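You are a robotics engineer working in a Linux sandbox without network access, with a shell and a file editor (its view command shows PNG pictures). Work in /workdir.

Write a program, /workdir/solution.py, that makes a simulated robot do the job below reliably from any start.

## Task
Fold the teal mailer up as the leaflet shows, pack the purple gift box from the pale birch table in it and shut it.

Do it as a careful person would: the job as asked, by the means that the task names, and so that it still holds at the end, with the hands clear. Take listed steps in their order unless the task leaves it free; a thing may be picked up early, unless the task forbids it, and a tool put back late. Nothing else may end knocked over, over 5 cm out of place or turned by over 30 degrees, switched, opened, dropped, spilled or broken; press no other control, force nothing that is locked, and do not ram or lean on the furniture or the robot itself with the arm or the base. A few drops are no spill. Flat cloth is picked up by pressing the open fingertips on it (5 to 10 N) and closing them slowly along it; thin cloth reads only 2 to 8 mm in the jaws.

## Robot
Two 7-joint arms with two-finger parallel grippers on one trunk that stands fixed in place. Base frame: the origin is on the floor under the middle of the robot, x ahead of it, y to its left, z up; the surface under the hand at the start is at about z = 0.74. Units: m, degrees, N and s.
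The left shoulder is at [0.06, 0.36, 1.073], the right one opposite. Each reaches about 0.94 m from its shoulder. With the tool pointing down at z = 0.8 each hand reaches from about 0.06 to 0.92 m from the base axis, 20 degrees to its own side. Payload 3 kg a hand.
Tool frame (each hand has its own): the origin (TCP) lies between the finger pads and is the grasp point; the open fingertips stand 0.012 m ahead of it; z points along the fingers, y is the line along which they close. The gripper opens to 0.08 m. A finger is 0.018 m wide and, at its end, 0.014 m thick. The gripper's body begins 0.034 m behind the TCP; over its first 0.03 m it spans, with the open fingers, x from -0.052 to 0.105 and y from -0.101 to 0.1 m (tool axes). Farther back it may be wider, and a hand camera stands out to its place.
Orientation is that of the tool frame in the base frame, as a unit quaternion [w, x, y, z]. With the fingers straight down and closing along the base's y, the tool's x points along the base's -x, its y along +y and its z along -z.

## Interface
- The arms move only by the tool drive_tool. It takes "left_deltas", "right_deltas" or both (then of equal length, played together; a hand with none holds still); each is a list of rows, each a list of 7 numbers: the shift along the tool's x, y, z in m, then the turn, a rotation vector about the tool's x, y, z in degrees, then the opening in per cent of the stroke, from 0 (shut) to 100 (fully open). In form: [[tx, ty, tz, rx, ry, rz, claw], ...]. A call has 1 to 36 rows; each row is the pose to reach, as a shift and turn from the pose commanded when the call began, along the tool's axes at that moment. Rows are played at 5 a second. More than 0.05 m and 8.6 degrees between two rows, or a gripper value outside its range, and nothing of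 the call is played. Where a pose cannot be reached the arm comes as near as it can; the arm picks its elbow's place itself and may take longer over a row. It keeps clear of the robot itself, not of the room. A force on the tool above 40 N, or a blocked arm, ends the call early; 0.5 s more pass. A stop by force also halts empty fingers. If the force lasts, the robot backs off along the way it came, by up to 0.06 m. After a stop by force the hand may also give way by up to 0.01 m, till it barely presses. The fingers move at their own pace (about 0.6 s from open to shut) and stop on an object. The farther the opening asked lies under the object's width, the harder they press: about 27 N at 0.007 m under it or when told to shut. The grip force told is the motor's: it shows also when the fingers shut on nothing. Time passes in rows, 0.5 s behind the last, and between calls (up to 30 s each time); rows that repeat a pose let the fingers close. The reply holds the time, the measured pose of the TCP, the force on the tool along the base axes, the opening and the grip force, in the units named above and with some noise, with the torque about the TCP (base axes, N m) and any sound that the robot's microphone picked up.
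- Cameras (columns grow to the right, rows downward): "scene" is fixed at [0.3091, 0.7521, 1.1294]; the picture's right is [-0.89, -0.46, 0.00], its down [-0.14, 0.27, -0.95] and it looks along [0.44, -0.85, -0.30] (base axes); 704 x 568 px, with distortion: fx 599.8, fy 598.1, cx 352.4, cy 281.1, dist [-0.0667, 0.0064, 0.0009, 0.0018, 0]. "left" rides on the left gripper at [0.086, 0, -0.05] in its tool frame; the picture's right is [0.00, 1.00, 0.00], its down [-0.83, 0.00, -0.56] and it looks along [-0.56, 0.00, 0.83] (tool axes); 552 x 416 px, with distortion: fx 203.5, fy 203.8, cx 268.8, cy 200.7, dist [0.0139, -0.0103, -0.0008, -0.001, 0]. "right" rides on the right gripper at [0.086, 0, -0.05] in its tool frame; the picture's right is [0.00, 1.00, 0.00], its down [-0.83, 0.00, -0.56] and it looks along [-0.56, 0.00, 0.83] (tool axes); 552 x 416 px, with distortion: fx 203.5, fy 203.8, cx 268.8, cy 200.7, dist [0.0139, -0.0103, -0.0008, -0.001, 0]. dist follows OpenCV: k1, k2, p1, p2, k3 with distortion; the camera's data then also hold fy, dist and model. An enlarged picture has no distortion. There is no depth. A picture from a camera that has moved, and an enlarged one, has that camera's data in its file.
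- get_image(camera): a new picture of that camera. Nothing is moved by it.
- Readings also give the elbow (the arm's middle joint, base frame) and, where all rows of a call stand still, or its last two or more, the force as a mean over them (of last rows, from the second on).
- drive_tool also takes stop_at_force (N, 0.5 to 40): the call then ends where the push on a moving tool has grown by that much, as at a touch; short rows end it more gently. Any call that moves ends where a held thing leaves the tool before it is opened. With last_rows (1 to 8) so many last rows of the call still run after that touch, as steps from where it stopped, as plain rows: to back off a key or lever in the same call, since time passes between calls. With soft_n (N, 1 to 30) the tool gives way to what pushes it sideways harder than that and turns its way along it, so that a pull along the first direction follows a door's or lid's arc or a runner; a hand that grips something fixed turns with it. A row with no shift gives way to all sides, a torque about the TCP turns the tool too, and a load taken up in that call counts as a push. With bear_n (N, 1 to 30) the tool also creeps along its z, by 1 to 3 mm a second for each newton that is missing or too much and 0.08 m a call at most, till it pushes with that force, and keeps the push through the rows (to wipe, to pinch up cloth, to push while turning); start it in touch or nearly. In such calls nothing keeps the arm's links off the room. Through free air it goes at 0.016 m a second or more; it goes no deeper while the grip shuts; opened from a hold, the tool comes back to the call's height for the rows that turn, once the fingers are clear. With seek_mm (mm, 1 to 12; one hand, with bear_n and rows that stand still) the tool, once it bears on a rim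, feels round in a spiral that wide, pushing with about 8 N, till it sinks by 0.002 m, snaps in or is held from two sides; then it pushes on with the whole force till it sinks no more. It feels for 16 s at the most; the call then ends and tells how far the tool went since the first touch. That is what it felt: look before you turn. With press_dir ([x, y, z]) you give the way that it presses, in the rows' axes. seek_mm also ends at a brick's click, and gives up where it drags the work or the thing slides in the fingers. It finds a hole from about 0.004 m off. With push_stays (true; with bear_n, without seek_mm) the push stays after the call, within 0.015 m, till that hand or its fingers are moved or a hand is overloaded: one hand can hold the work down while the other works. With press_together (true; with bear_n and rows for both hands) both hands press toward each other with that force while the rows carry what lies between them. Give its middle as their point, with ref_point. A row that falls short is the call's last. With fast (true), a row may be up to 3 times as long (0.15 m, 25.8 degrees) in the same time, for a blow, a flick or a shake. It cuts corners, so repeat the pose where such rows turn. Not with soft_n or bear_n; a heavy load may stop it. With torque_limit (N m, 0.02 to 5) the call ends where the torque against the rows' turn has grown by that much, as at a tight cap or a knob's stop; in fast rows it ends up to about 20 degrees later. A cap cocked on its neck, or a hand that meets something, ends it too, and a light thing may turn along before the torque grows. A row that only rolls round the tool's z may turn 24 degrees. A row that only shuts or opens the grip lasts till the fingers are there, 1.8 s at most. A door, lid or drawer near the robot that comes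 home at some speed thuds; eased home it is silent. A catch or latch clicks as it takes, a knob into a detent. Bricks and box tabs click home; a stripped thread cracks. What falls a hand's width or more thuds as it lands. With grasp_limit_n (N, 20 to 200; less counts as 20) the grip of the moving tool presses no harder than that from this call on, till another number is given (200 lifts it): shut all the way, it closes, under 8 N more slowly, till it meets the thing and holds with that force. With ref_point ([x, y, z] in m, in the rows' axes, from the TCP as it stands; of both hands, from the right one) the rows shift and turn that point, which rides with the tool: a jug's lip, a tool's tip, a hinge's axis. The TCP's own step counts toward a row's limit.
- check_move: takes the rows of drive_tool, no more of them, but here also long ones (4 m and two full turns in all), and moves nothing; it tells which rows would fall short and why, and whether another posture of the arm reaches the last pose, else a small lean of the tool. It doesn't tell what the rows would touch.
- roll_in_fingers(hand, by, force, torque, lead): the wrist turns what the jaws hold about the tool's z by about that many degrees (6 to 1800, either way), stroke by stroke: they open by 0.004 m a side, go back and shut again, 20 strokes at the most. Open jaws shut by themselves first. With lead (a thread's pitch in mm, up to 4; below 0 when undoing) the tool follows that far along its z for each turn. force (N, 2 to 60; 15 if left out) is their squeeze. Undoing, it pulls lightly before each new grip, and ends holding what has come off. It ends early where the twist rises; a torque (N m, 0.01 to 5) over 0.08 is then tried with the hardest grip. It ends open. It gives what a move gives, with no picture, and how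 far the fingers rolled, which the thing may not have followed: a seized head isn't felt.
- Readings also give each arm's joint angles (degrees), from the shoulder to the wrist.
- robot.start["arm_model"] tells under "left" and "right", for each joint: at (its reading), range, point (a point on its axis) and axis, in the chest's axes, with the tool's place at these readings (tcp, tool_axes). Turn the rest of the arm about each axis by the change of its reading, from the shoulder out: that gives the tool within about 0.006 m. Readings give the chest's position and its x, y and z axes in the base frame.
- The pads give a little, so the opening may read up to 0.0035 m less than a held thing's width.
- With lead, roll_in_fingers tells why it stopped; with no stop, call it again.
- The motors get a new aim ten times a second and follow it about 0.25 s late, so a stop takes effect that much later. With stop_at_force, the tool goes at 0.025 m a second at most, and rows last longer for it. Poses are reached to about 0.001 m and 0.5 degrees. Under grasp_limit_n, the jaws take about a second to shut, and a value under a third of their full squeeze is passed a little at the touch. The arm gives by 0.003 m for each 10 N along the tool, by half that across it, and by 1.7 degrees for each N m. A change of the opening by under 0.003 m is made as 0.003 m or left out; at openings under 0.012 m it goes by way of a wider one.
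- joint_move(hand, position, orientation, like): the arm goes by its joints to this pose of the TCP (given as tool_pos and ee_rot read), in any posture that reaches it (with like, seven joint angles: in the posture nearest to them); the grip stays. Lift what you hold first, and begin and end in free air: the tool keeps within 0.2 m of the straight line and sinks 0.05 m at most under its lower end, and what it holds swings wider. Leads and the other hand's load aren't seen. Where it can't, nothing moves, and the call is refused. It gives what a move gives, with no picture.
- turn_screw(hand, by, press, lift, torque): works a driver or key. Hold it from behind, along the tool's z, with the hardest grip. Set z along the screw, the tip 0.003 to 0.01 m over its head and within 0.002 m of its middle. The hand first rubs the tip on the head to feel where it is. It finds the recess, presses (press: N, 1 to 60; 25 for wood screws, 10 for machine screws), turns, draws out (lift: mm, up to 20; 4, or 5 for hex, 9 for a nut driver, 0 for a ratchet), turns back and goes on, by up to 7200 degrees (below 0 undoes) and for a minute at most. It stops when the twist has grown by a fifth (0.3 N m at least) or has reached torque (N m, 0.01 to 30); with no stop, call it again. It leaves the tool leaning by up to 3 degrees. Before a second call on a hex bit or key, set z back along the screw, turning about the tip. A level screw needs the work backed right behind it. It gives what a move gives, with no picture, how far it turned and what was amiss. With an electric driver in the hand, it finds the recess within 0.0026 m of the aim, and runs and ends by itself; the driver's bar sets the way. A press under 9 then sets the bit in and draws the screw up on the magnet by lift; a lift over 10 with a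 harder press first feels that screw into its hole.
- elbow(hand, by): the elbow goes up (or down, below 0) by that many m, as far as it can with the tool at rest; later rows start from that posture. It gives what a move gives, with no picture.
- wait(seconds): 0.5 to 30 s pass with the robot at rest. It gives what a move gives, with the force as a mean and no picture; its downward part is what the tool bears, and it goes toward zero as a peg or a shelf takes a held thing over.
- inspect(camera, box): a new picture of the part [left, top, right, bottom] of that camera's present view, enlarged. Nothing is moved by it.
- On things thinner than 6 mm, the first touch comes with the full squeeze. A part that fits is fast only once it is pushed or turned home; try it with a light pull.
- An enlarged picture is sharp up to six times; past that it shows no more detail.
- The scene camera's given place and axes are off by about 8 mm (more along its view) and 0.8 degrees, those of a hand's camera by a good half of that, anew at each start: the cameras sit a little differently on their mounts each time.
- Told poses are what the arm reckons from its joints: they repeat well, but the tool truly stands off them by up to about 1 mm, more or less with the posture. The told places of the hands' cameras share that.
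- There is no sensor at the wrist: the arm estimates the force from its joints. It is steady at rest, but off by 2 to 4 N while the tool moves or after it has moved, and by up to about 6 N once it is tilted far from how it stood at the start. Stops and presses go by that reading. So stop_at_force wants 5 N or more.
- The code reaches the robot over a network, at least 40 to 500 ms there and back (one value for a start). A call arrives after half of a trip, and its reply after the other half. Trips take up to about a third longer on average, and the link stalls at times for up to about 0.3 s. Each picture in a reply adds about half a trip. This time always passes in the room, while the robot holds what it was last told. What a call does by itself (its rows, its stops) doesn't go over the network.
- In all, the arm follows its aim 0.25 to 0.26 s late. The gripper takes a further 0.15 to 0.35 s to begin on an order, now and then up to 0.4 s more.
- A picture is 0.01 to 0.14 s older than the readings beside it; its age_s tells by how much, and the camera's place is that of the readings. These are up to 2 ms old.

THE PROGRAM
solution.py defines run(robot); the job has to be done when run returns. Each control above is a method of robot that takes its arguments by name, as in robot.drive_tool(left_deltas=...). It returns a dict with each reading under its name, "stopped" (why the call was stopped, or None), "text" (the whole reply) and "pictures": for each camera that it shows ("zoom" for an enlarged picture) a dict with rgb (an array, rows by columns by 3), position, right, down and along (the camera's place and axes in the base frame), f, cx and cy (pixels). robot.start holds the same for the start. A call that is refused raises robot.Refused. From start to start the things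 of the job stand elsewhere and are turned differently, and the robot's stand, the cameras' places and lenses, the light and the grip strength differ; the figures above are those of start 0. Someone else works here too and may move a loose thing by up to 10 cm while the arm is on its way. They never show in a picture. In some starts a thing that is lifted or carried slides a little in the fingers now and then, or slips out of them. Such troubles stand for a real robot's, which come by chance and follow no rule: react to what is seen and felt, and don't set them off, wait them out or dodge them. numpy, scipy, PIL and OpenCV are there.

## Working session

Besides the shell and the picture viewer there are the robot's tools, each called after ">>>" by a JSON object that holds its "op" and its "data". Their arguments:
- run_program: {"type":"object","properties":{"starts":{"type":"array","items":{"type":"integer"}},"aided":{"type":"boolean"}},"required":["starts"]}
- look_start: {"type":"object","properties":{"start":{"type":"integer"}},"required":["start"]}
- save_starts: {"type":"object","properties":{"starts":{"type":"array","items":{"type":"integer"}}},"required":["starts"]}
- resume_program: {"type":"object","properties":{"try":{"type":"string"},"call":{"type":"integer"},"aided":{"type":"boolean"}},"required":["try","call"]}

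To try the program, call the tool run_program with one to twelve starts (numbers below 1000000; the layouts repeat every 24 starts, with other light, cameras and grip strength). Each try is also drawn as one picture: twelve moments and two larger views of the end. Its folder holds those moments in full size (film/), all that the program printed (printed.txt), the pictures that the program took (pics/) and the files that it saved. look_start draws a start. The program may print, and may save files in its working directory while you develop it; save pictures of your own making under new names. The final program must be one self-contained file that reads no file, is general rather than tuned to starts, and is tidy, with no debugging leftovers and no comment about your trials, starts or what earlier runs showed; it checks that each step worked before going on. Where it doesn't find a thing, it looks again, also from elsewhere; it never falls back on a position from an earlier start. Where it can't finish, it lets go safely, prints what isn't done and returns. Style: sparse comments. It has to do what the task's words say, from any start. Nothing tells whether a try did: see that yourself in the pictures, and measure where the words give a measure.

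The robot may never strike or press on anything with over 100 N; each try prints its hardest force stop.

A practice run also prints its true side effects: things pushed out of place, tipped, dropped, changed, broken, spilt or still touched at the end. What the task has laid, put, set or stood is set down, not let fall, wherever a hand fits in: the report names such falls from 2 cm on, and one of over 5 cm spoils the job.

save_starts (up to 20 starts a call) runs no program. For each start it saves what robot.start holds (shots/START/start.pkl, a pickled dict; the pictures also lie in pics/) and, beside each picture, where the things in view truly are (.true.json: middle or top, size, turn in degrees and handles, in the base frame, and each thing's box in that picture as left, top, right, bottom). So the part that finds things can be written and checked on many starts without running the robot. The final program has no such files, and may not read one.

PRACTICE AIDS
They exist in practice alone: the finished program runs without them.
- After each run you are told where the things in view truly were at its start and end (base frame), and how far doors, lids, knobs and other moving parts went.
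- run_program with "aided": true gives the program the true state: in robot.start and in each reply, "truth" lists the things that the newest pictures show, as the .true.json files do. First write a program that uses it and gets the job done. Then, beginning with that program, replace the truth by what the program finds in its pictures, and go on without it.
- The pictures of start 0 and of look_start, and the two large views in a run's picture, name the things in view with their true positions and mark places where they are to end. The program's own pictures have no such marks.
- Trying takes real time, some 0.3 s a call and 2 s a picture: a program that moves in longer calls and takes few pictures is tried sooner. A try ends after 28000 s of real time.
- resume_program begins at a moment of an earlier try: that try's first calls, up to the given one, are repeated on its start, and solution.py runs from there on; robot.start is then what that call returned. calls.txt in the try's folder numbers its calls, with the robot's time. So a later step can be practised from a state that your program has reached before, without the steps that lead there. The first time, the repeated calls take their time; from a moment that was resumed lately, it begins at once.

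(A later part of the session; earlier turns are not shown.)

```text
truly, parts that move: teal mailer front wall turns from 90 (shut) to 0 (open) degrees: 0 at the start, 0 to 142.1 on the way, 89.4 at the end; teal mailer right front ear turns from 90 (shut) to 0 (open) degrees: -0 at the start, -9.7 to 146.2 on the way, 89.4 at the end; teal mailer left front ear turns from 90 (shut) to 0 (open) degrees: -0 at the start, -9.7 to 145 on the way, 89.4 at the end; teal mailer right outer wall turns from 90 (shut) to 0 (open) degrees: -0 at the start, -0 to 90.6 on the way, 89.4 at the end; teal mailer right wall top turns from 90 (shut) to 0 (open) degrees: 0 at the start, -0.2 to 93.3 on the way, 89 at the end; teal mailer right inner wall turns from 90 (shut) to 0 (open) degrees: 0 at the start, 0 to 108.1 on the way, 90.1 at the end; teal mailer right lid wing turns from 90 (shut) to 0 (open) degrees: 0 at the start, -0.1 to 172 on the way, 94 at the end; teal mailer right back ear turns from 90 (shut) to 0 (open) degrees: 0 at the start, 0 to 142.2 on the way, 89.4 at the end
Done: the mailer is folded, packed and shut.

start 211: the program ran to its end; ended at 868 s after 315 calls; force stops 0; side effects: none; picture: runs/101_start211/film.png
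truly, at the start (base frame, m): teal mailer middle [0.615, 0.209, 0.741], turned -94.0 degrees; gift box middle [0.604, -0.027, 0.75], turned 128.0 degrees; teal mailer inside top [0.619, 0.209, 0.742], turned -94.0 degrees; teal mailer left front ear middle [0.552, 0.319, 0.741], turned to -0.0 degrees (shut 90.0, open 0.0); teal mailer front wall middle [0.543, 0.214, 0.741], turned to 0.0 degrees (shut 90.0, open 0.0); teal mailer right inner wall middle [0.603, 0.053, 0.741], turned to 0.0 degrees (shut 90.0, open 0.0); teal mailer left outer wall middle [0.623, 0.316, 0.741], turned to -0.0 degrees (shut 90.0, open 0.0); teal mailer right front ear middle [0.536, 0.109, 0.741], turned to -0.0 degrees (shut 90.0, open 0.0); teal mailer left wall top middle [0.625, 0.341, 0.741], turned to 0.0 degrees (shut 90.0, open 0.0); teal mailer right wall top middle [0.605, 0.077, 0.741], turned to 0.0 degrees (shut 90.0, open 0.0); teal mailer left inner wall middle [0.627, 0.364, 0.741], turned to 0.0 degrees (shut 90.0, open 0.0); teal mailer right outer wall middle [0.607, 0.101, 0.741], turned to -0.0 degrees (shut 90.0, open 0.0); gift box middle [0.69, -0.18, 0.75], turned 3.0 degrees; teal mailer right back ear middle [0.678, 0.099, 0.741], turned to 0.0 degrees (shut 90.0, open 0.0); teal mailer left back ear middle [0.694, 0.308, 0.741], turned to 0.0 degrees (shut 90.0, open 0.0); teal mailer back wall middle [0.688, 0.203, 0.741], turned to -0.0 degrees (shut 90.0, open 0.0)
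truly, at the end (base frame, m): teal mailer middle [0.583, -0.011, 0.741], turned -84.0 degrees; gift box middle [0.584, -0.012, 0.752], turned 96.0 degrees; teal mailer inside top [0.587, -0.01, 0.742], turned -84.0 degrees; teal mailer right wall top middle [0.593, -0.094, 0.785], turned to 86.4 degrees (shut 90.0, open 0.0); teal mailer left wall top middle [0.574, 0.073, 0.785], turned to 90.4 degrees (shut 90.0, open 0.0); teal mailer right outer wall middle [0.593, -0.096, 0.763], turned to 89.4 degrees (shut 90.0, open 0.0); teal mailer right lid wing middle [0.591, -0.087, 0.767], turned to 94.9 degrees (shut 90.0, open 0.0); teal mailer right inner wall middle [0.592, -0.091, 0.764], turned to 92.6 degrees (shut 90.0, open 0.0); teal mailer left outer wall middle [0.574, 0.075, 0.763], turned to 89.4 degrees (shut 90.0, open 0.0); teal mailer left inner wall middle [0.574, 0.07, 0.764], turned to 88.7 degrees (shut 90.0, open 0.0); teal mailer left lid wing middle [0.574, 0.063, 0.768], turned to 103.3 degrees (shut 90.0, open 0.0); gift box middle [0.69, -0.18, 0.75], turned 3.0 degrees; teal mailer lid middle [0.584, -0.011, 0.783], turned to 91.5 degrees (shut 90.0, open 0.0); teal mailer front wall middle [0.533, -0.016, 0.763], turned to 89.4 degrees (shut 90.0, open 0.0); teal mailer tuck flap middle [0.535, -0.016, 0.762], turned to 87.9 degrees (shut 90.0, open 0.0); teal mailer back wall middle [0.634, -0.005, 0.763], turned to 90.9 degrees (shut 90.0, open 0.0)
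truly, parts that move: teal mailer left front ear turns from 90 (shut) to 0 (open) degrees: -0 at the start, -10 to 140.8 on the way, 89.4 at the end; teal mailer front wall turns from 90 (shut) to 0 (open) degrees: 0 at the start, 0 to 142.3 on the way, 89.4 at the end; teal mailer right inner wall turns from 90 (shut) to 0 (open) degrees: 0 at the start, 0 to 107.3 on the way, 92.6 at the end; teal mailer left outer wall turns from 90 (shut) to 0 (open) degrees: -0 at the start, -0.1 to 90.6 on the way, 89.4 at the end; teal mailer right front ear turns from 90 (shut) to 0 (open) degrees: -0 at the start, -10 to 141.5 on the way, 89.4 at the end; teal mailer left wall top turns from 90 (shut) to 0 (open) degrees: 0 at the start, -0.2 to 100.6 on the way, 90.4 at the end; teal mailer right wall top turns from 90 (shut) to 0 (open) degrees: 0 at the start, -0.2 to 95 on the way, 86.4 at the end; teal mailer left inner wall turns from 90 (shut) to 0 (open) degrees: 0 at the start, 0 to 107.2 on the way, 88.7 at the end
Setback while trying to pack the gift box: stopped in row 7 (right hand): the held thing left the tool; the commanded pose is now the measured one
Done: the mailer is folded, packed and shut.
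```

```bash
cd /workdir && cp solution.py dev/final_v2.py && sed -n '420,720p' src/c_job.py
```

```text
        """
        hovering = False
        for attempt in range(8):
            if not self.gift:
                self.look_for_gift(self.overview(*OVERVIEWS[attempt % 3]))
                hovering = False
                continue
            gift = frame_of(self.gift)
            grasp = self.gift_grasp(gift, height, 0.07)
            if not within_reach("right", grasp):
                self.drag_gift(gift)
                self.gift = None
                continue
            hover = shifted(grasp, Z * (0.065 - height))
            self.arms.go("right", *([hover] * 2 if hovering else self.arms.over_to("right", hover)))
            self.look_for_gift([self.view("right")])
            hovering = True
            seen = self.gift and frame_of(self.gift)
            if seen and norm(seen.origin - gift.origin) < 0.008 and abs(wrap(seen.yaw - gift.yaw, 180)) < 8:
                break
        else:
            raise Unfinished("the gift box was not found")
        spots = [frame_of(self.gift).child(along, 0, 0) for along in (0, -0.01, 0.01, -0.02, 0.02)]
        spot = max(spots, key=lambda frame: min(0.025, *(self.room(frame.point(Y * side * 0.042)) for side in HANDS)))
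        grasp, self.gift = self.gift_grasp(spot, height, 0.07), None
        self.arms.go("right", shifted(grasp, Z * 0.025), grasp, step=0.01, stop_at_force=10)
        self.arms.grip("right", 0, grasp_limit_n=20)
        if not self.holds_gift():
            raise Setback("the gift box is not in the fingers")
        return (spot.origin - spots[0].origin) @ grasp[1][:, 0]

    def set_gift_down(self, pose, opening):
        try:
            self.arms.go("right", pose, step=0.005, stop_at_force=12, carrying=True)
        except Setback:
            if self.arms.aim["right"][0][2] > pose[0][2] + 0.012:
                raise
        self.arms.grip("right", opening, grasp_limit_n=200)

    def park_gift(self, _):
        goal = self.gift_grasp(self.parking, 0.017, 0)
        goal = shifted(goal, goal[1][:, 0] * self.take_gift(0.017))
        self.arms.go("right", shifted(self.arms.aim["right"], Z * 0.03), shifted(goal, Z * 0.03), step=0.02, carrying=True)
        self.set_gift_down(goal, 0.07)
        self.arms.go("right", shifted(goal, Z * 0.05, 0.078))
        self.look_for_gift([self.view("right")])

    def gift_parked(self):
        return bool(self.gift) and norm(frame_of(self.gift).origin - self.parking.origin) < 0.03

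    # Folding

    def fold_front(self, attempt):
        hinge = vec(-0.055, -BASE_Y, CARD / 2)
        arc = [lifting(hinge, -Y, angle, WALL, np.interp(angle, [20, 60], [25, 10]))
               for angle in np.linspace(0, 143 + 6 * attempt, 25)]
        self.hold("left", on_card(0.03, 0.035, leaning(Y, 20), 0.05), 0.006)
        self.reach("right", shifted(arc[0], vec(0, -0.02, -0.004)))
        self.play("right", [shifted(arc[0], vec(0, -0.002, -0.004))], step=0.003)
        self.play("right", arc)
        self.arms.pause(SET_TIME)
        self.play("right", arc[:10:-2])

    def fold_back(self, attempt):
        """Lift the lid by its far edge, then push the back wall over with the heel of the hand and the fingertips."""
        hinge, tool = vec(-0.06, BASE_Y, CARD / 2), leaning(Y, 45)
        lift = [lifting(hinge + X * 0.01, Y, angle, 0.181, 25)
                for angle in (*np.linspace(0, 15, 6), *np.linspace(20, 95, 16), *np.linspace(88, 30, 7))]
        heel = [behind(hinge, Y, angle, 0.108, tool, HEEL) for angle in np.linspace(35, 80, 12)]
        tips = [behind(hinge, Y, angle, 0.038, tool) for angle in np.linspace(82, 144 + 6 * attempt, 17)]
        self.hold("right", on_card(0.03, -0.02, leaning(-Y, 20), 0.05), 0.006)
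        self.reach("left", shifted(lift[0], vec(0, 0.02, -0.004)))
        self.play("left", [shifted(lift[0], vec(0, 0.002, -0.004))], step=0.003)
        self.play("left", lift)
        self.play("left", [shifted(lift[-1], Y * 0.05), shifted(heel[0], Y * 0.09), shifted(heel[0], Y * 0.03)], step=0.02)
        self.play("left", heel + tips, step=0.012)
        self.arms.pause(SET_TIME)
        clear = behind(hinge, Y, 68, 0.038, tool)
        self.play("left", tips[::-2] + [clear, shifted(clear, vec(0, 0.08, 0.02)), shifted(clear, vec(0, 0.2, 0.12))])
        self.play("right", [shifted(on_card(0.03, -0.02, leaning(-Y, 20), 0.05), vec(0, y, z))
                            for y, z in ((0, 0.03), (-0.02, 0.08), (-0.1, 0.15))])

    def fold_ears(self, side, attempt):
        hand, out, most = HANDS[side], X * side, 143 + 6 * attempt
        self.hold(HANDS[-side], on_card(-side * 0.15, 0, leaning(-out, 10), 0.05), 0.004)
        for end, name in ((-1, "front"), (1, "back")):
            wall = (self.state[name] + RESTING[name]) / 2 + 1
            start = behind_ear(side, end, wall, -8, 0.021, 0.004)
            above = shifted(start, out * 0.04 + Z * 0.07)
            if end < 0:
                self.reach(hand, above)
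            self.play(hand, [above, shifted(start, out * 0.015 + Z * 0.02), start])
            self.play(hand, [behind_ear(side, end, wall, angle, np.interp(angle, [95, 155], [0.021, 0.0105]))
                             for angle in np.linspace(-8, most, 27)])
            self.arms.pause(SET_TIME)
            back = [behind_ear(side, end, wall, angle, 0.013) for angle in np.linspace(most, 95, 6)]
            self.play(hand, back + [shifted(back[-1], out * 0.012 + Z * 0.035), shifted(back[-1], out * 0.04 + Z * 0.08)],
                      step=0.02)

    def raise_side(self, side, _):
        hand, out, tool = HANDS[side], X * side, leaning(vec(side, -0.15, 0), 40)
        arc = [behind(vec(side * BASE_X, -0.043, CARD / 2), out, angle, np.interp(angle, [0, 90], [0.082, 0.087]), tool)
               for angle in (*np.linspace(-11, 96, 25), *np.linspace(90, 30, 9))]
        self.hold(HANDS[-side], (vec(-side * 0.04, -0.002, CARD + TIP), axes(-Z, -Y), 0.0176), 0.004)
        self.reach(hand, shifted(arc[0], out * 0.03))
        self.play(hand, arc + [shifted(arc[-1], out * 0.04)])

    def roll_side(self, side, _):
        """Roll the side flap over the ears and press its tab home."""
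        hand, other = HANDS[side], HANDS[-side]
        if self.state[other + " outer"] > UPRIGHT:
            self.hold_wall(-side, 0.0045)
        else:
            # Dragging the other two ears together pulls the front and back walls upright.
            tool = leaning(-X * side, 35)
            self.reach(other, on_side_wall(-side, 0.0865, 0, 0.056, tool, 0.08))
            self.play(other, [on_side_wall(-side, 0.0865, 0, 0.046, tool, 0.08)], step=0.002)
            self.play(other, [on_side_wall(-side, 0.0865, 0, 0.045 - 0.007 * t, tool, 0.077 - 0.023 * t)
                              for t in np.linspace(0, 1, 8)])
        half_rolled = self.state[hand + " top"] + self.state[hand + " inner"] > 75
        way = righting(side) if half_rolled else rolling_up(side, min(33, self.state[hand + " outer"] - 10))
        self.reach(hand, shifted(way[0], X * side * 0.025))
        self.play(hand, way)
        self.press_tab(side)

    def press_tab(self, side):
        """Squeeze the double wall till its tab stands over the slot, and bear on its top till it clicks."""
        hand, clicks = HANDS[side], self.arms.clicks
        stages = [stage for low in (0.0145, 0.0115, 0.0095)
                  for stage in ((0.026, 0.0065), (low, 0.0065), (0.026, 0.013, 6), (low, 0.013, 6), (0.026, 0.013))]
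        with suppress(Setback):
            self.play(hand, closing_wall(side) + [bearing(side, 0.026, 0.013)], twist=4)
        for stage in stages:
            if self.arms.clicks == clicks:
                with suppress(Setback):
                    self.play(hand, [bearing(side, *stage)] * 4, step=0.0025)
        clear = bearing(side, 0.032, 0.03)
        self.play(hand, [clear] * 5)
        if self.arms.clicks == clicks:
            # A wall that is not fast falls open at a light pull, which the pictures will show.
            self.play(hand, [shifted(clear, X * side * 0.022), shifted(clear, vec(side * 0.03, 0, 0.03), 0.07)], step=0.004)

    def bend_wings(self, _):
        """Give both wings a first bend, so that they fold the right way when they are squeezed."""
        up, inward = lid_way(self.lid), lid_way(self.lid + 90)

        def pinch(side, angle, opening, radius=0.028):
            way = swing(X * side, inward, angle)
            return self.box.pose((LID_HINGE + X * side * LID_X + up * 0.062 + way * radius,
                                  axes(-swing(up, way, 75), -way), opening))

        def both(steps, **options):
            self.arms.move({hand: [pinch(side, *step) for step in steps] for side, hand in HANDS.items()}, **options)

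        self.arms.move({hand: self.arms.over_to(hand, pinch(side, 0, 0.04, 0.07)) for side, hand in HANDS.items()})
        both([(0, 0.04)] * 2 + [(0, 0)] * 5, step=0.015)
        both([(angle, 0) for angle in (*np.linspace(0, 52, 10), *np.linspace(45, 25, 4))]
             + [(25, 0.02)] * 4 + [(25, 0.02, 0.07), (0, 0.04, 0.07)], step=0.015)

    def squeeze_wing(self, side):
        flap = wing_flap(side, self.lid)
        self.hold_wall(-side)
        self.reach(flap.hand, flap.jaws(0.06, 0.003))
        self.play(flap.hand, [flap.jaws(0.04, 0.003)])
        places = (0.029, 0.004), (0.021, 0.015), (0.012, 0.0215), (0.001, 0.0245)
        self.play(flap.hand, [flap.jaws(*place) for place in places], step=0.0035)
        self.play(flap.hand, flap.bending(150) + [flap.flattened()] * 6)
        return flap

    def fold_right_wing(self, _):
        flap = self.squeeze_wing(1)
        self.play("right", flap.leaving(-0.029), step=0.005)

    def fold_left_wing_and_tuck(self, _):
        """The left hand keeps its wing squeezed onto the lid and so holds the lid upright for the tuck flap.

        That flap is left some spring, with which it will press on the front wall and keep the lid shut.
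        """
        self.squeeze_wing(-1)
        self.arms.retire({"right": self.viewpoints["right"]})
        self.play("left", [wing_flap(-1, lid).flattened() for lid in np.linspace(self.lid, 0, 9)])
        tuck = tuck_flap()
        self.reach("right", tuck.jaws(0.058, -0.0245))
        self.play("right", [tuck.jaws(0.028, -0.0245)])
        places = (0.028, -0.0175), (0.028, 0.004), (0.0195, 0.02), (0.008, 0.0275), (0, 0.0265)
        self.play("right", [tuck.jaws(*place) for place in places], step=0.004)
        self.play("right", tuck.bending(122))
        self.arms.pause(SET_TIME / 2)
        self.play("right", tuck.leaving(-0.016), step=0.005)
        self.play("left", wing_flap(-1, 0).leaving(-0.029), step=0.005)

    def open_lid(self, _):
        """The gripper's body comes in under the tuck flap and presses the lid far back, to clear the way for the gift."""
        self.hold_wall(-1)
        self.reach("right", over_base(0, -0.1, 0.078))
        self.play("right", [over_base(0, 0.015, 0.078), over_base(0, 0.015, 0.018)], step=0.008)
        self.arms.pause(SET_TIME)
        self.play("right", [over_base(0, 0, 0.065), over_base(0, -0.09, 0.088)], step=0.008)

    def bring_gift(self):
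        """The gift comes in over the side wall, with the gripper's body passing in front of the wing."""
        ahead = min(0, (LID_HINGE + lid_way(self.lid) * 0.083 + lid_way(self.lid + 90) * WING)[1] - 0.106)
        middle = self.take_gift(0.019)
        way = [over_base(middle + x, y, z)
               for x, y, z in ((0.2, ahead, 0.05), (0.145, ahead, 0.085), (0.03, ahead, 0.085), (0, 0, 0.08), (0, 0, 0.05))]
        self.arms.go("right", shifted(self.arms.aim["right"], Z * 0.03), *map(self.box.pose, way), step=0.02, carrying=True)
        self.set_gift_down(self.box.pose(over_base(middle, 0, 0.025)), 0.0545)

    def slide_gift(self, x, y):
        """Push a slipped gift off the wall that it may lean on, then drag it by its top to the middle or clear of the wall."""
        over, top = WALL + TIP + 0.005, GIFT[2] + TIP
        inwards = (0.125, y, over), (0.069, y, over), (min(x, 0.03), y, top), (0, 0, top)
        outwards = (0.04, y, over), (0.098, y, over), (0.135, y, top - CARD), (0.17, y, top - CARD)
        way = [over_base(*place) for place in (inwards if x < BASE_X else outwards)]
        self.reach("right", shifted(way[0], Z * 0.025))
        self.play("right", way, step=0.004, stop_at_force=20)

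    def pack(self, _):
        self.hold_wall(-1)
        place = self.box.local(frame_of(self.gift or self.state).origin)[:2]
        if self.gift and (np.abs(place) < (0.14, 0.05)).all():
            self.slide_gift(*place)
        else:
            self.bring_gift()
        x, opening = self.box.local(self.arms.aim["right"][0])[0], self.arms.aim["right"][2]
        self.play("right", [over_base(x, y, z, opening) for y, z in ((0, 0.068), (-0.04, 0.08), (-0.09, 0.088))], step=0.008)

    def gift_packed(self):
        """Whether the gift lies in the mailer and leaves room for the wings and the tuck flap."""
        self.look_for_gift(self.views())
        return bool(self.gift) and (np.abs(self.box.local(corners_of(gift_faces(self.gift)))) < (0.072, 0.043, 1)).all()

    def close(self, _):
        """The rear finger swings the lid over while the front finger guides the tuck flap in behind the front wall."""
        hinge = LID_HINGE + X * 0.02

        def on_lid(angle, radius=0.07):
            overhang = (LID_LENGTH - radius) * np.tan(np.radians(max(-angle, 0)))
            return hinge + lid_way(angle) * radius + lid_way(angle - 90) * (CARD / 2 + overhang)

        def guiding(angle, tuck, radius):
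            on_tuck = hinge + lid_way(angle) * LID_LENGTH + lid_way(angle + tuck) * radius + lid_way(angle + tuck - 90) * CARD / 2
            span = on_tuck - on_lid(angle)
            return behind_lid(on_lid(angle), np.degrees(np.arctan2(-span[2], -span[1])), norm(span))

        self.hold_wall(-1)
        # While the lid leans back, only its very edge is pushed, so that the palm stays above the tuck flap.
        swinging = [behind_lid(on_lid(angle, np.interp(angle, [-40, -10, 10, 45], [0.098, 0.092, 0.088, 0.07])),
                               np.interp(angle, [-45, -10, 30, 60], [10, 0, 0, -14]), 0.075)
                    for angle in np.linspace(self.lid, 60, 28)]
        self.reach("right", shifted(swinging[0], Y * 0.012))
        self.play("right", swinging)
        way = [guiding(60, 35, 0.026)] * 4 + [guiding(np.interp(tuck, [60, 110], [60, 62]), tuck, 0.026)
                                              for tuck in np.linspace(35, 110, 19)]
        self.play("right", way + [guiding(62 + 11 * t, 108, 0.026 - 0.007 * t) for t in np.linspace(0, 1, 8)])
        self.play("right", [behind_lid(on_lid(73 + 7 * t), 22 - 22 * t, 0.03 + 0.03 * t) for t in np.linspace(0, 1, 8)])
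        self.draw_back("left")
        self.play("right", [behind_lid(on_lid(angle), 0, 0.06) for angle in np.linspace(81, 94, 12)])
        self.arms.pause(SET_TIME)

    def run(self):
        self.survey()
        if not self.gift_parked():
            self.achieve("put the gift box aside", self.park_gift, {}, self.gift_parked, 4)
        self.place_blank(0.012)
        self.calibrate()
        self.place_blank(0.004)
        self.fold("raise the front wall", self.fold_front, {"front": (RESTING["front"], 70)})
        self.fold("raise the back wall", self.fold_back, {"back": (RESTING["back"], 66), "lid": (-23,)})
        self.carry(0.06, -90)
        for side, hand in HANDS.items():
            self.fold(f"fold the {hand} ears", partial(self.fold_ears, side),
                      {f"{hand} front ear": (84, 62), f"{hand} back ear": (84, 62)})
        for side, hand in reversed(HANDS.items()):
            self.carry(0.03, -90 - 7 * side)
            self.fold(f"raise the {hand} side", partial(self.raise_side, side), {hand + " outer": (42, 28)})
            self.fold(f"lock the {hand} side", partial(self.roll_side, side),
                      {hand + " outer": (89, UPRIGHT), **dict.fromkeys(side_creases(hand), (89,))}, FROM_FRONT)
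        self.carry(np.clip(0.66 - self.station.origin[0], 0.045, 0.1), -90)
        self.fold("bend the wings", self.bend_wings, {"left wing": (23, 10), "right wing": (23, 10)}, FROM_FRONT)
        self.fold("fold the right wing", self.fold_right_wing, {"right wing": (94, 78)}, FROM_FRONT)
        self.fold("fold the left wing and the tuck flap", self.fold_left_wing_and_tuck,
                  {"left wing": (103, 78), "tuck": (72, 48), "lid": (-7,)}, FROM_FRONT)
        self.achieve("open the lid wide", self.open_lid, {"lid": -45, "tuck": 57}, lambda: self.lid < -25)
        self.achieve("pack the gift box", self.pack, {"tuck": 57}, self.gift_packed, 5)
        self.fold("shut the lid", self.close, {"lid": (90, 86), "tuck": (90,)}, FROM_SIDE)


def run(robot):
    job = Job(robot)
    try:
        job.run()
        print("Done: the mailer is folded, packed and shut.")
    except (Unfinished, Setback, robot.Refused) as problem:
        print(f"Not finished: {problem}.")
        job.back_off()
```

```bash
cd /workdir && ls runs/101_start204 runs/101_start204/film | head -40; grep -n -i -E "stop|force" runs/101_start204/calls.txt | head; head -5 runs/101_start204/calls.txt; python3 - <<'E'
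from PIL import Image
import glob
ims=[]
for s in range(200,212):
    f=sorted(glob.glob(f'runs/101_start{s}/pics/*.png'))[-1]
    ims.append(Image.open(f).convert('RGB').resize((414,312)))
m=Image.new('RGB',(414*4,312*3))
for i,im in enumerate(ims): m.paste(im,(414*(i%4),312*(i//4)))
m.save('dev/m101.png')
E
```

```text
runs/101_start204:
calls.txt
film
film.png
pics
printed.txt
solution.py

runs/101_start204/film:
00_0s.png
01_25s.png
02_51s.png
03_84s.png
04_115s.png
05_161s.png
06_211s.png
07_267s.png
08_346s.png
09_468s.png
10_584s.png
11_713s.png
1 1.8 s drive_tool
2 5.6 s joint_move
3 9.2 s joint_move
4 9.2 s get_image
5 9.3 s get_image
```

View /workdir/dev/m101.png

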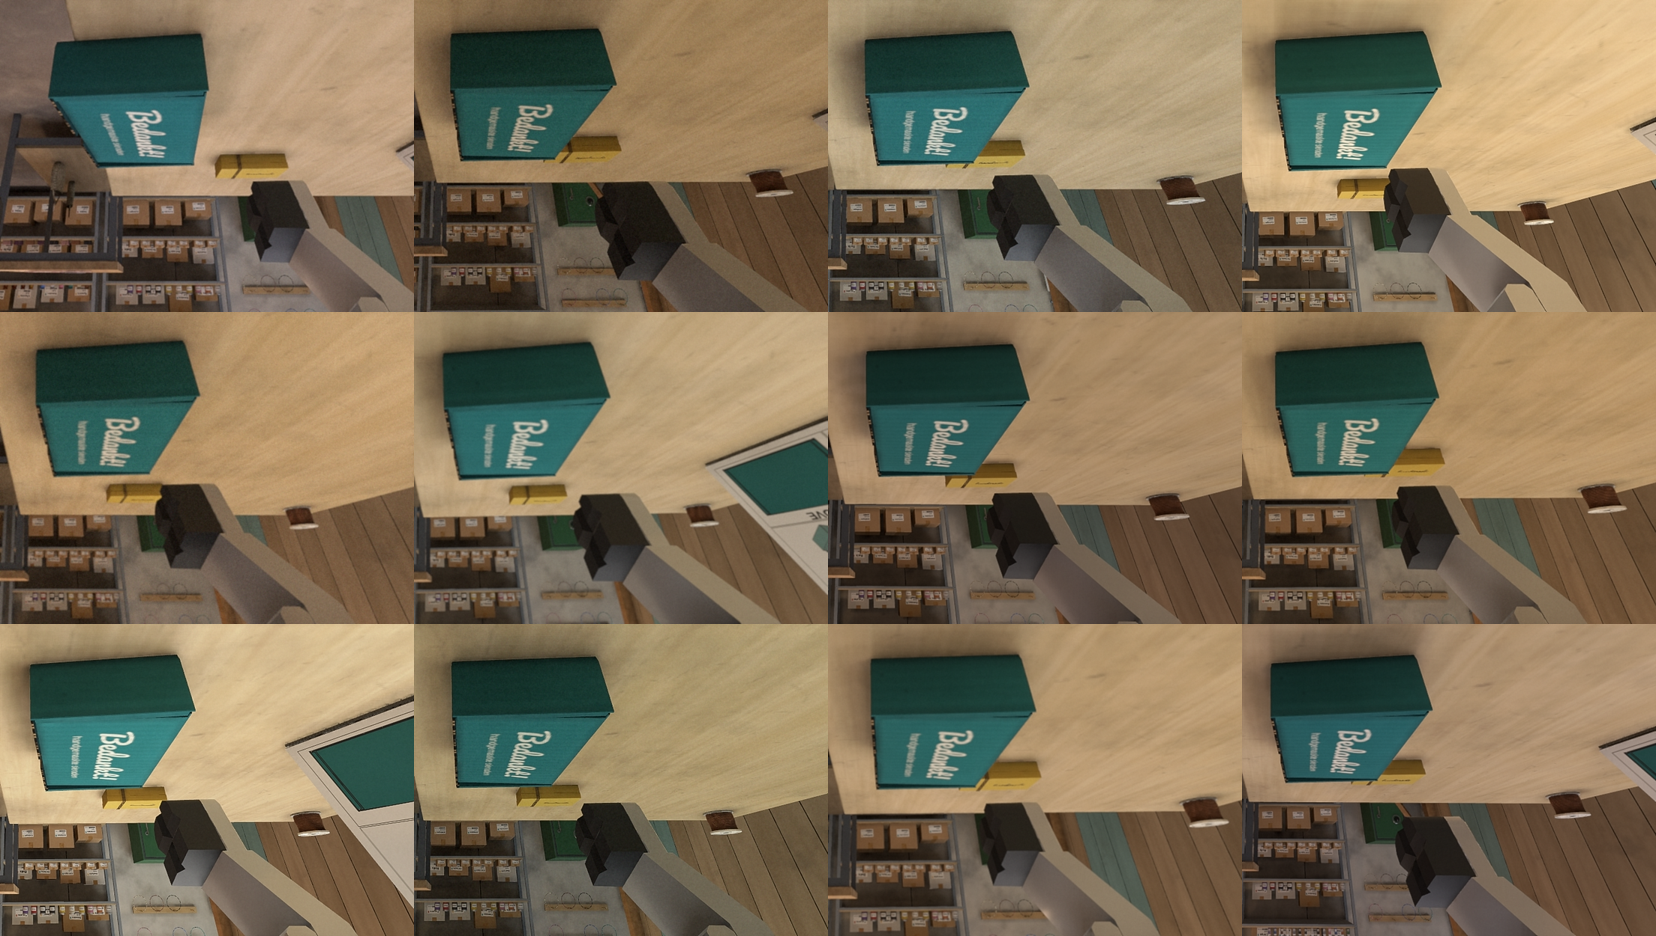

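View /workdir/runs/101_start211/film.png

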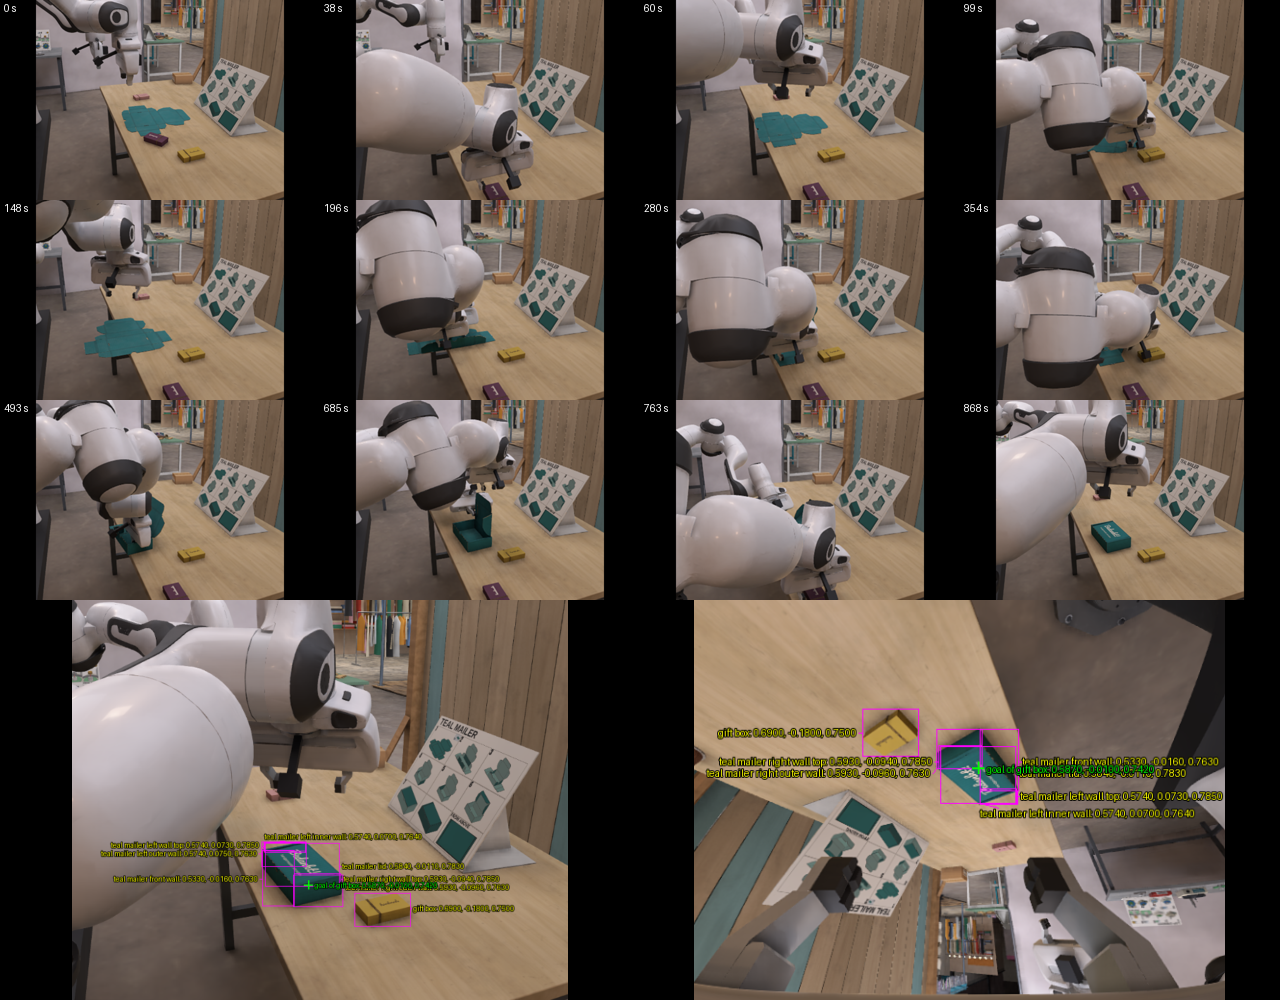

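>>> {"op": "run_program", "data": {"starts": [212,213,214,215,216,217,218,219,220,221,222,223]}}

```text
start 212: the program ran to its end; ended at 792 s after 293 calls; force stops 0; side effects: none; picture: runs/102_start212/film.png
truly, at the start (base frame, m): teal mailer middle [0.676, 0.162, 0.741], turned -62.0 degrees; gift box middle [0.573, -0.083, 0.75], turned -140.0 degrees; teal mailer inside top [0.679, 0.164, 0.742], turned -62.0 degrees; teal mailer left inner wall middle [0.602, 0.299, 0.741], turned to 0.0 degrees (shut 90.0, open 0.0); teal mailer left wall top middle [0.613, 0.278, 0.741], turned to 0.0 degrees (shut 90.0, open 0.0); teal mailer left outer wall middle [0.625, 0.257, 0.741], turned to -0.0 degrees (shut 90.0, open 0.0); teal mailer left front ear middle [0.563, 0.221, 0.741], turned to -0.0 degrees (shut 90.0, open 0.0); teal mailer right front ear middle [0.662, 0.035, 0.741], turned to -0.0 degrees (shut 90.0, open 0.0); gift box middle [0.69, 0.45, 0.75], turned 5.0 degrees; teal mailer left back ear middle [0.689, 0.288, 0.741], turned to 0.0 degrees (shut 90.0, open 0.0); teal mailer front wall middle [0.612, 0.127, 0.741], turned to 0.0 degrees (shut 90.0, open 0.0); gift box middle [0.69, -0.23, 0.75], turned 3.0 degrees; teal mailer left lid wing middle [0.762, 0.313, 0.741], turned to 0.0 degrees (shut 90.0, open 0.0); teal mailer right outer wall middle [0.727, 0.067, 0.741], turned to -0.0 degrees (shut 90.0, open 0.0); teal mailer right wall top middle [0.738, 0.045, 0.741], turned to 0.0 degrees (shut 90.0, open 0.0); teal mailer right inner wall middle [0.749, 0.024, 0.741], turned to 0.0 degrees (shut 90.0, open 0.0)
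truly, at the end (base frame, m): teal mailer middle [0.582, -0.012, 0.741], turned -85.0 degrees; gift box middle [0.582, -0.014, 0.752], turned -85.0 degrees; teal mailer inside top [0.586, -0.011, 0.742], turned -85.0 degrees; teal mailer right wall top middle [0.59, -0.095, 0.785], turned to 88.5 degrees (shut 90.0, open 0.0); teal mailer left wall top middle [0.574, 0.072, 0.785], turned to 89.0 degrees (shut 90.0, open 0.0); teal mailer right outer wall middle [0.59, -0.098, 0.763], turned to 89.4 degrees (shut 90.0, open 0.0); teal mailer right lid wing middle [0.588, -0.088, 0.767], turned to 94.8 degrees (shut 90.0, open 0.0); teal mailer right inner wall middle [0.59, -0.092, 0.764], turned to 90.5 degrees (shut 90.0, open 0.0); teal mailer left outer wall middle [0.574, 0.074, 0.763], turned to 89.4 degrees (shut 90.0, open 0.0); teal mailer left inner wall middle [0.574, 0.069, 0.764], turned to 90.0 degrees (shut 90.0, open 0.0); teal mailer left lid wing middle [0.574, 0.062, 0.768], turned to 103.2 degrees (shut 90.0, open 0.0); gift box middle [0.69, -0.23, 0.75], turned 3.0 degrees; teal mailer lid middle [0.582, -0.012, 0.783], turned to 91.5 degrees (shut 90.0, open 0.0); teal mailer front wall middle [0.531, -0.017, 0.763], turned to 89.4 degrees (shut 90.0, open 0.0); teal mailer tuck flap middle [0.533, -0.017, 0.762], turned to 87.9 degrees (shut 90.0, open 0.0); teal mailer back wall middle [0.632, -0.007, 0.763], turned to 90.9 degrees (shut 90.0, open 0.0)
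truly, parts that move: teal mailer left inner wall turns from 90 (shut) to 0 (open) degrees: 0 at the start, 0 to 104.8 on the way, 90 at the end; teal mailer left wall top turns from 90 (shut) to 0 (open) degrees: 0 at the start, -0.2 to 99.9 on the way, 89 at the end; teal mailer left outer wall turns from 90 (shut) to 0 (open) degrees: -0 at the start, -0 to 90.6 on the way, 89.4 at the end; teal mailer left front ear turns from 90 (shut) to 0 (open) degrees: -0 at the start, -11.2 to 143.3 on the way, 89.4 at the end; teal mailer right front ear turns from 90 (shut) to 0 (open) degrees: -0 at the start, -11.2 to 144.4 on the way, 89.4 at the end; teal mailer left back ear turns from 90 (shut) to 0 (open) degrees: 0 at the start, 0 to 140.6 on the way, 89.4 at the end; teal mailer front wall turns from 90 (shut) to 0 (open) degrees: 0 at the start, 0 to 142.8 on the way, 89.4 at the end; teal mailer left lid wing turns from 90 (shut) to 0 (open) degrees: 0 at the start, -11.2 to 172 on the way, 103.2 at the end
Done: the mailer is folded, packed and shut.

start 213: the program ran to its end; ended at 778 s after 298 calls; force stops 0; side effects: none; picture: runs/102_start213/film.png
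truly, at the start (base frame, m): teal mailer middle [0.624, 0.11, 0.741], turned 129.0 degrees; gift box middle [0.685, -0.158, 0.75], turned -94.0 degrees; teal mailer inside top [0.621, 0.107, 0.742], turned 129.0 degrees; teal mailer right front ear middle [0.613, 0.236, 0.741], turned to -0.0 degrees (shut 90.0, open 0.0); teal mailer right inner wall middle [0.526, 0.231, 0.741], turned to 0.0 degrees (shut 90.0, open 0.0); teal mailer right wall top middle [0.541, 0.212, 0.741], turned to 0.0 degrees (shut 90.0, open 0.0); teal mailer right outer wall middle [0.556, 0.193, 0.741], turned to -0.0 degrees (shut 90.0, open 0.0); teal mailer right back ear middle [0.502, 0.146, 0.741], turned to 0.0 degrees (shut 90.0, open 0.0); teal mailer front wall middle [0.68, 0.155, 0.741], turned to 0.0 degrees (shut 90.0, open 0.0); gift box middle [0.69, 0.4, 0.75], turned 5.0 degrees; teal mailer back wall middle [0.567, 0.064, 0.741], turned to -0.0 degrees (shut 90.0, open 0.0); teal mailer right lid wing middle [0.451, 0.089, 0.741], turned to 0.0 degrees (shut 90.0, open 0.0); gift box middle [0.69, -0.28, 0.75], turned 3.0 degrees; teal mailer left front ear middle [0.746, 0.073, 0.741], turned to -0.0 degrees (shut 90.0, open 0.0); teal mailer lid middle [0.511, 0.018, 0.741], turned to -0.0 degrees (shut 90.0, open 0.0); teal mailer left outer wall middle [0.692, 0.026, 0.741], turned to -0.0 degrees (shut 90.0, open 0.0)
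truly, at the end (base frame, m): teal mailer middle [0.588, -0.014, 0.741], turned -83.0 degrees; gift box middle [0.589, -0.016, 0.752], turned -84.0 degrees; teal mailer inside top [0.592, -0.014, 0.742], turned -83.0 degrees; teal mailer right wall top middle [0.597, -0.097, 0.785], turned to 87.5 degrees (shut 90.0, open 0.0); teal mailer left wall top middle [0.578, 0.069, 0.785], turned to 88.7 degrees (shut 90.0, open 0.0); teal mailer right outer wall middle [0.598, -0.1, 0.763], turned to 89.4 degrees (shut 90.0, open 0.0); teal mailer right lid wing middle [0.595, -0.09, 0.767], turned to 94.7 degrees (shut 90.0, open 0.0); teal mailer right inner wall middle [0.597, -0.095, 0.764], turned to 91.6 degrees (shut 90.0, open 0.0); teal mailer left outer wall middle [0.578, 0.071, 0.763], turned to 89.4 degrees (shut 90.0, open 0.0); gift box middle [0.69, -0.28, 0.75], turned 3.0 degrees; teal mailer left inner wall middle [0.579, 0.066, 0.764], turned to 90.3 degrees (shut 90.0, open 0.0); teal mailer left lid wing middle [0.578, 0.059, 0.768], turned to 103.4 degrees (shut 90.0, open 0.0); teal mailer lid middle [0.588, -0.014, 0.783], turned to 91.5 degrees (shut 90.0, open 0.0); teal mailer front wall middle [0.537, -0.02, 0.763], turned to 89.4 degrees (shut 90.0, open 0.0); teal mailer tuck flap middle [0.539, -0.02, 0.762], turned to 87.9 degrees (shut 90.0, open 0.0); gift box middle [0.69, 0.4, 0.75], turned 5.0 degrees
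truly, parts that move: teal mailer right front ear turns from 90 (shut) to 0 (open) degrees: -0 at the start, -8.1 to 139.9 on the way, 89.4 at the end; teal mailer right inner wall turns from 90 (shut) to 0 (open) degrees: 0 at the start, 0 to 107 on the way, 91.6 at the end; teal mailer right wall top turns from 90 (shut) to 0 (open) degrees: 0 at the start, -0.2 to 88.5 on the way, 87.5 at the end; teal mailer right outer wall turns from 90 (shut) to 0 (open) degrees: -0 at the start, -0 to 90.5 on the way, 89.4 at the end; teal mailer right back ear turns from 90 (shut) to 0 (open) degrees: 0 at the start, -0.3 to 143.7 on the way, 89.4 at the end; teal mailer front wall turns from 90 (shut) to 0 (open) degrees: 0 at the start, 0 to 141.3 on the way, 89.4 at the end; teal mailer back wall turns from 90 (shut) to 0 (open) degrees: -0 at the start, -0 to 137.2 on the way, 90.9 at the end; teal mailer right lid wing turns from 90 (shut) to 0 (open) degrees: 0 at the start, -0.1 to 172 on the way, 94.7 at the end
Done: the mailer is folded, packed and shut.

start 214: the program ran to its end; ended at 787 s after 309 calls; force stops 0; side effects: none; picture: runs/102_start214/film.png
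truly, at the start (base frame, m): teal mailer middle [0.719, 0.241, 0.741], turned -174.0 degrees; gift box middle [0.712, -0.061, 0.75], turned 170.0 degrees; teal mailer inside top [0.72, 0.237, 0.742], turned -174.0 degrees; teal mailer right front ear middle [0.607, 0.301, 0.741], turned to -0.0 degrees (shut 90.0, open 0.0); teal mailer right inner wall middle [0.564, 0.224, 0.741], turned to -0.0 degrees (shut 90.0, open 0.0); teal mailer right wall top middle [0.588, 0.227, 0.741], turned to -0.0 degrees (shut 90.0, open 0.0); teal mailer right outer wall middle [0.612, 0.229, 0.741], turned to -0.0 degrees (shut 90.0, open 0.0); teal mailer front wall middle [0.712, 0.313, 0.741], turned to 0.0 degrees (shut 90.0, open 0.0); teal mailer right lid wing middle [0.642, 0.084, 0.741], turned to 0.0 degrees (shut 90.0, open 0.0); teal mailer right back ear middle [0.622, 0.159, 0.741], turned to 0.0 degrees (shut 90.0, open 0.0); gift box middle [0.79, 0.5, 0.75], turned 5.0 degrees; teal mailer tuck flap middle [0.742, 0.028, 0.741], turned to -0.0 degrees (shut 90.0, open 0.0); teal mailer left front ear middle [0.816, 0.323, 0.741], turned to -0.0 degrees (shut 90.0, open 0.0); teal mailer back wall middle [0.727, 0.168, 0.741], turned to -0.0 degrees (shut 90.0, open 0.0); teal mailer lid middle [0.735, 0.097, 0.741], turned to -0.0 degrees (shut 90.0, open 0.0); gift box middle [0.79, -0.18, 0.75], turned 3.0 degrees
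truly, at the end (base frame, m): teal mailer middle [0.664, -0.017, 0.741], turned -83.0 degrees; gift box middle [0.664, -0.019, 0.752], turned -84.0 degrees; teal mailer inside top [0.667, -0.016, 0.742], turned -83.0 degrees; teal mailer right wall top middle [0.673, -0.1, 0.785], turned to 88.1 degrees (shut 90.0, open 0.0); teal mailer left wall top middle [0.654, 0.066, 0.785], turned to 89.6 degrees (shut 90.0, open 0.0); teal mailer right outer wall middle [0.673, -0.102, 0.763], turned to 89.4 degrees (shut 90.0, open 0.0); teal mailer right lid wing middle [0.671, -0.093, 0.767], turned to 93.0 degrees (shut 90.0, open 0.0); teal mailer right inner wall middle [0.673, -0.097, 0.764], turned to 91.0 degrees (shut 90.0, open 0.0); teal mailer left outer wall middle [0.654, 0.069, 0.763], turned to 89.4 degrees (shut 90.0, open 0.0); teal mailer left inner wall middle [0.654, 0.064, 0.764], turned to 89.4 degrees (shut 90.0, open 0.0); teal mailer left lid wing middle [0.654, 0.056, 0.768], turned to 103.2 degrees (shut 90.0, open 0.0); gift box middle [0.79, -0.18, 0.75], turned 3.0 degrees; teal mailer lid middle [0.664, -0.017, 0.783], turned to 91.5 degrees (shut 90.0, open 0.0); teal mailer front wall middle [0.613, -0.023, 0.763], turned to 89.4 degrees (shut 90.0, open 0.0); teal mailer tuck flap middle [0.615, -0.023, 0.762], turned to 87.9 degrees (shut 90.0, open 0.0); teal mailer back wall middle [0.714, -0.011, 0.763], turned to 90.9 degrees (shut 90.0, open 0.0)
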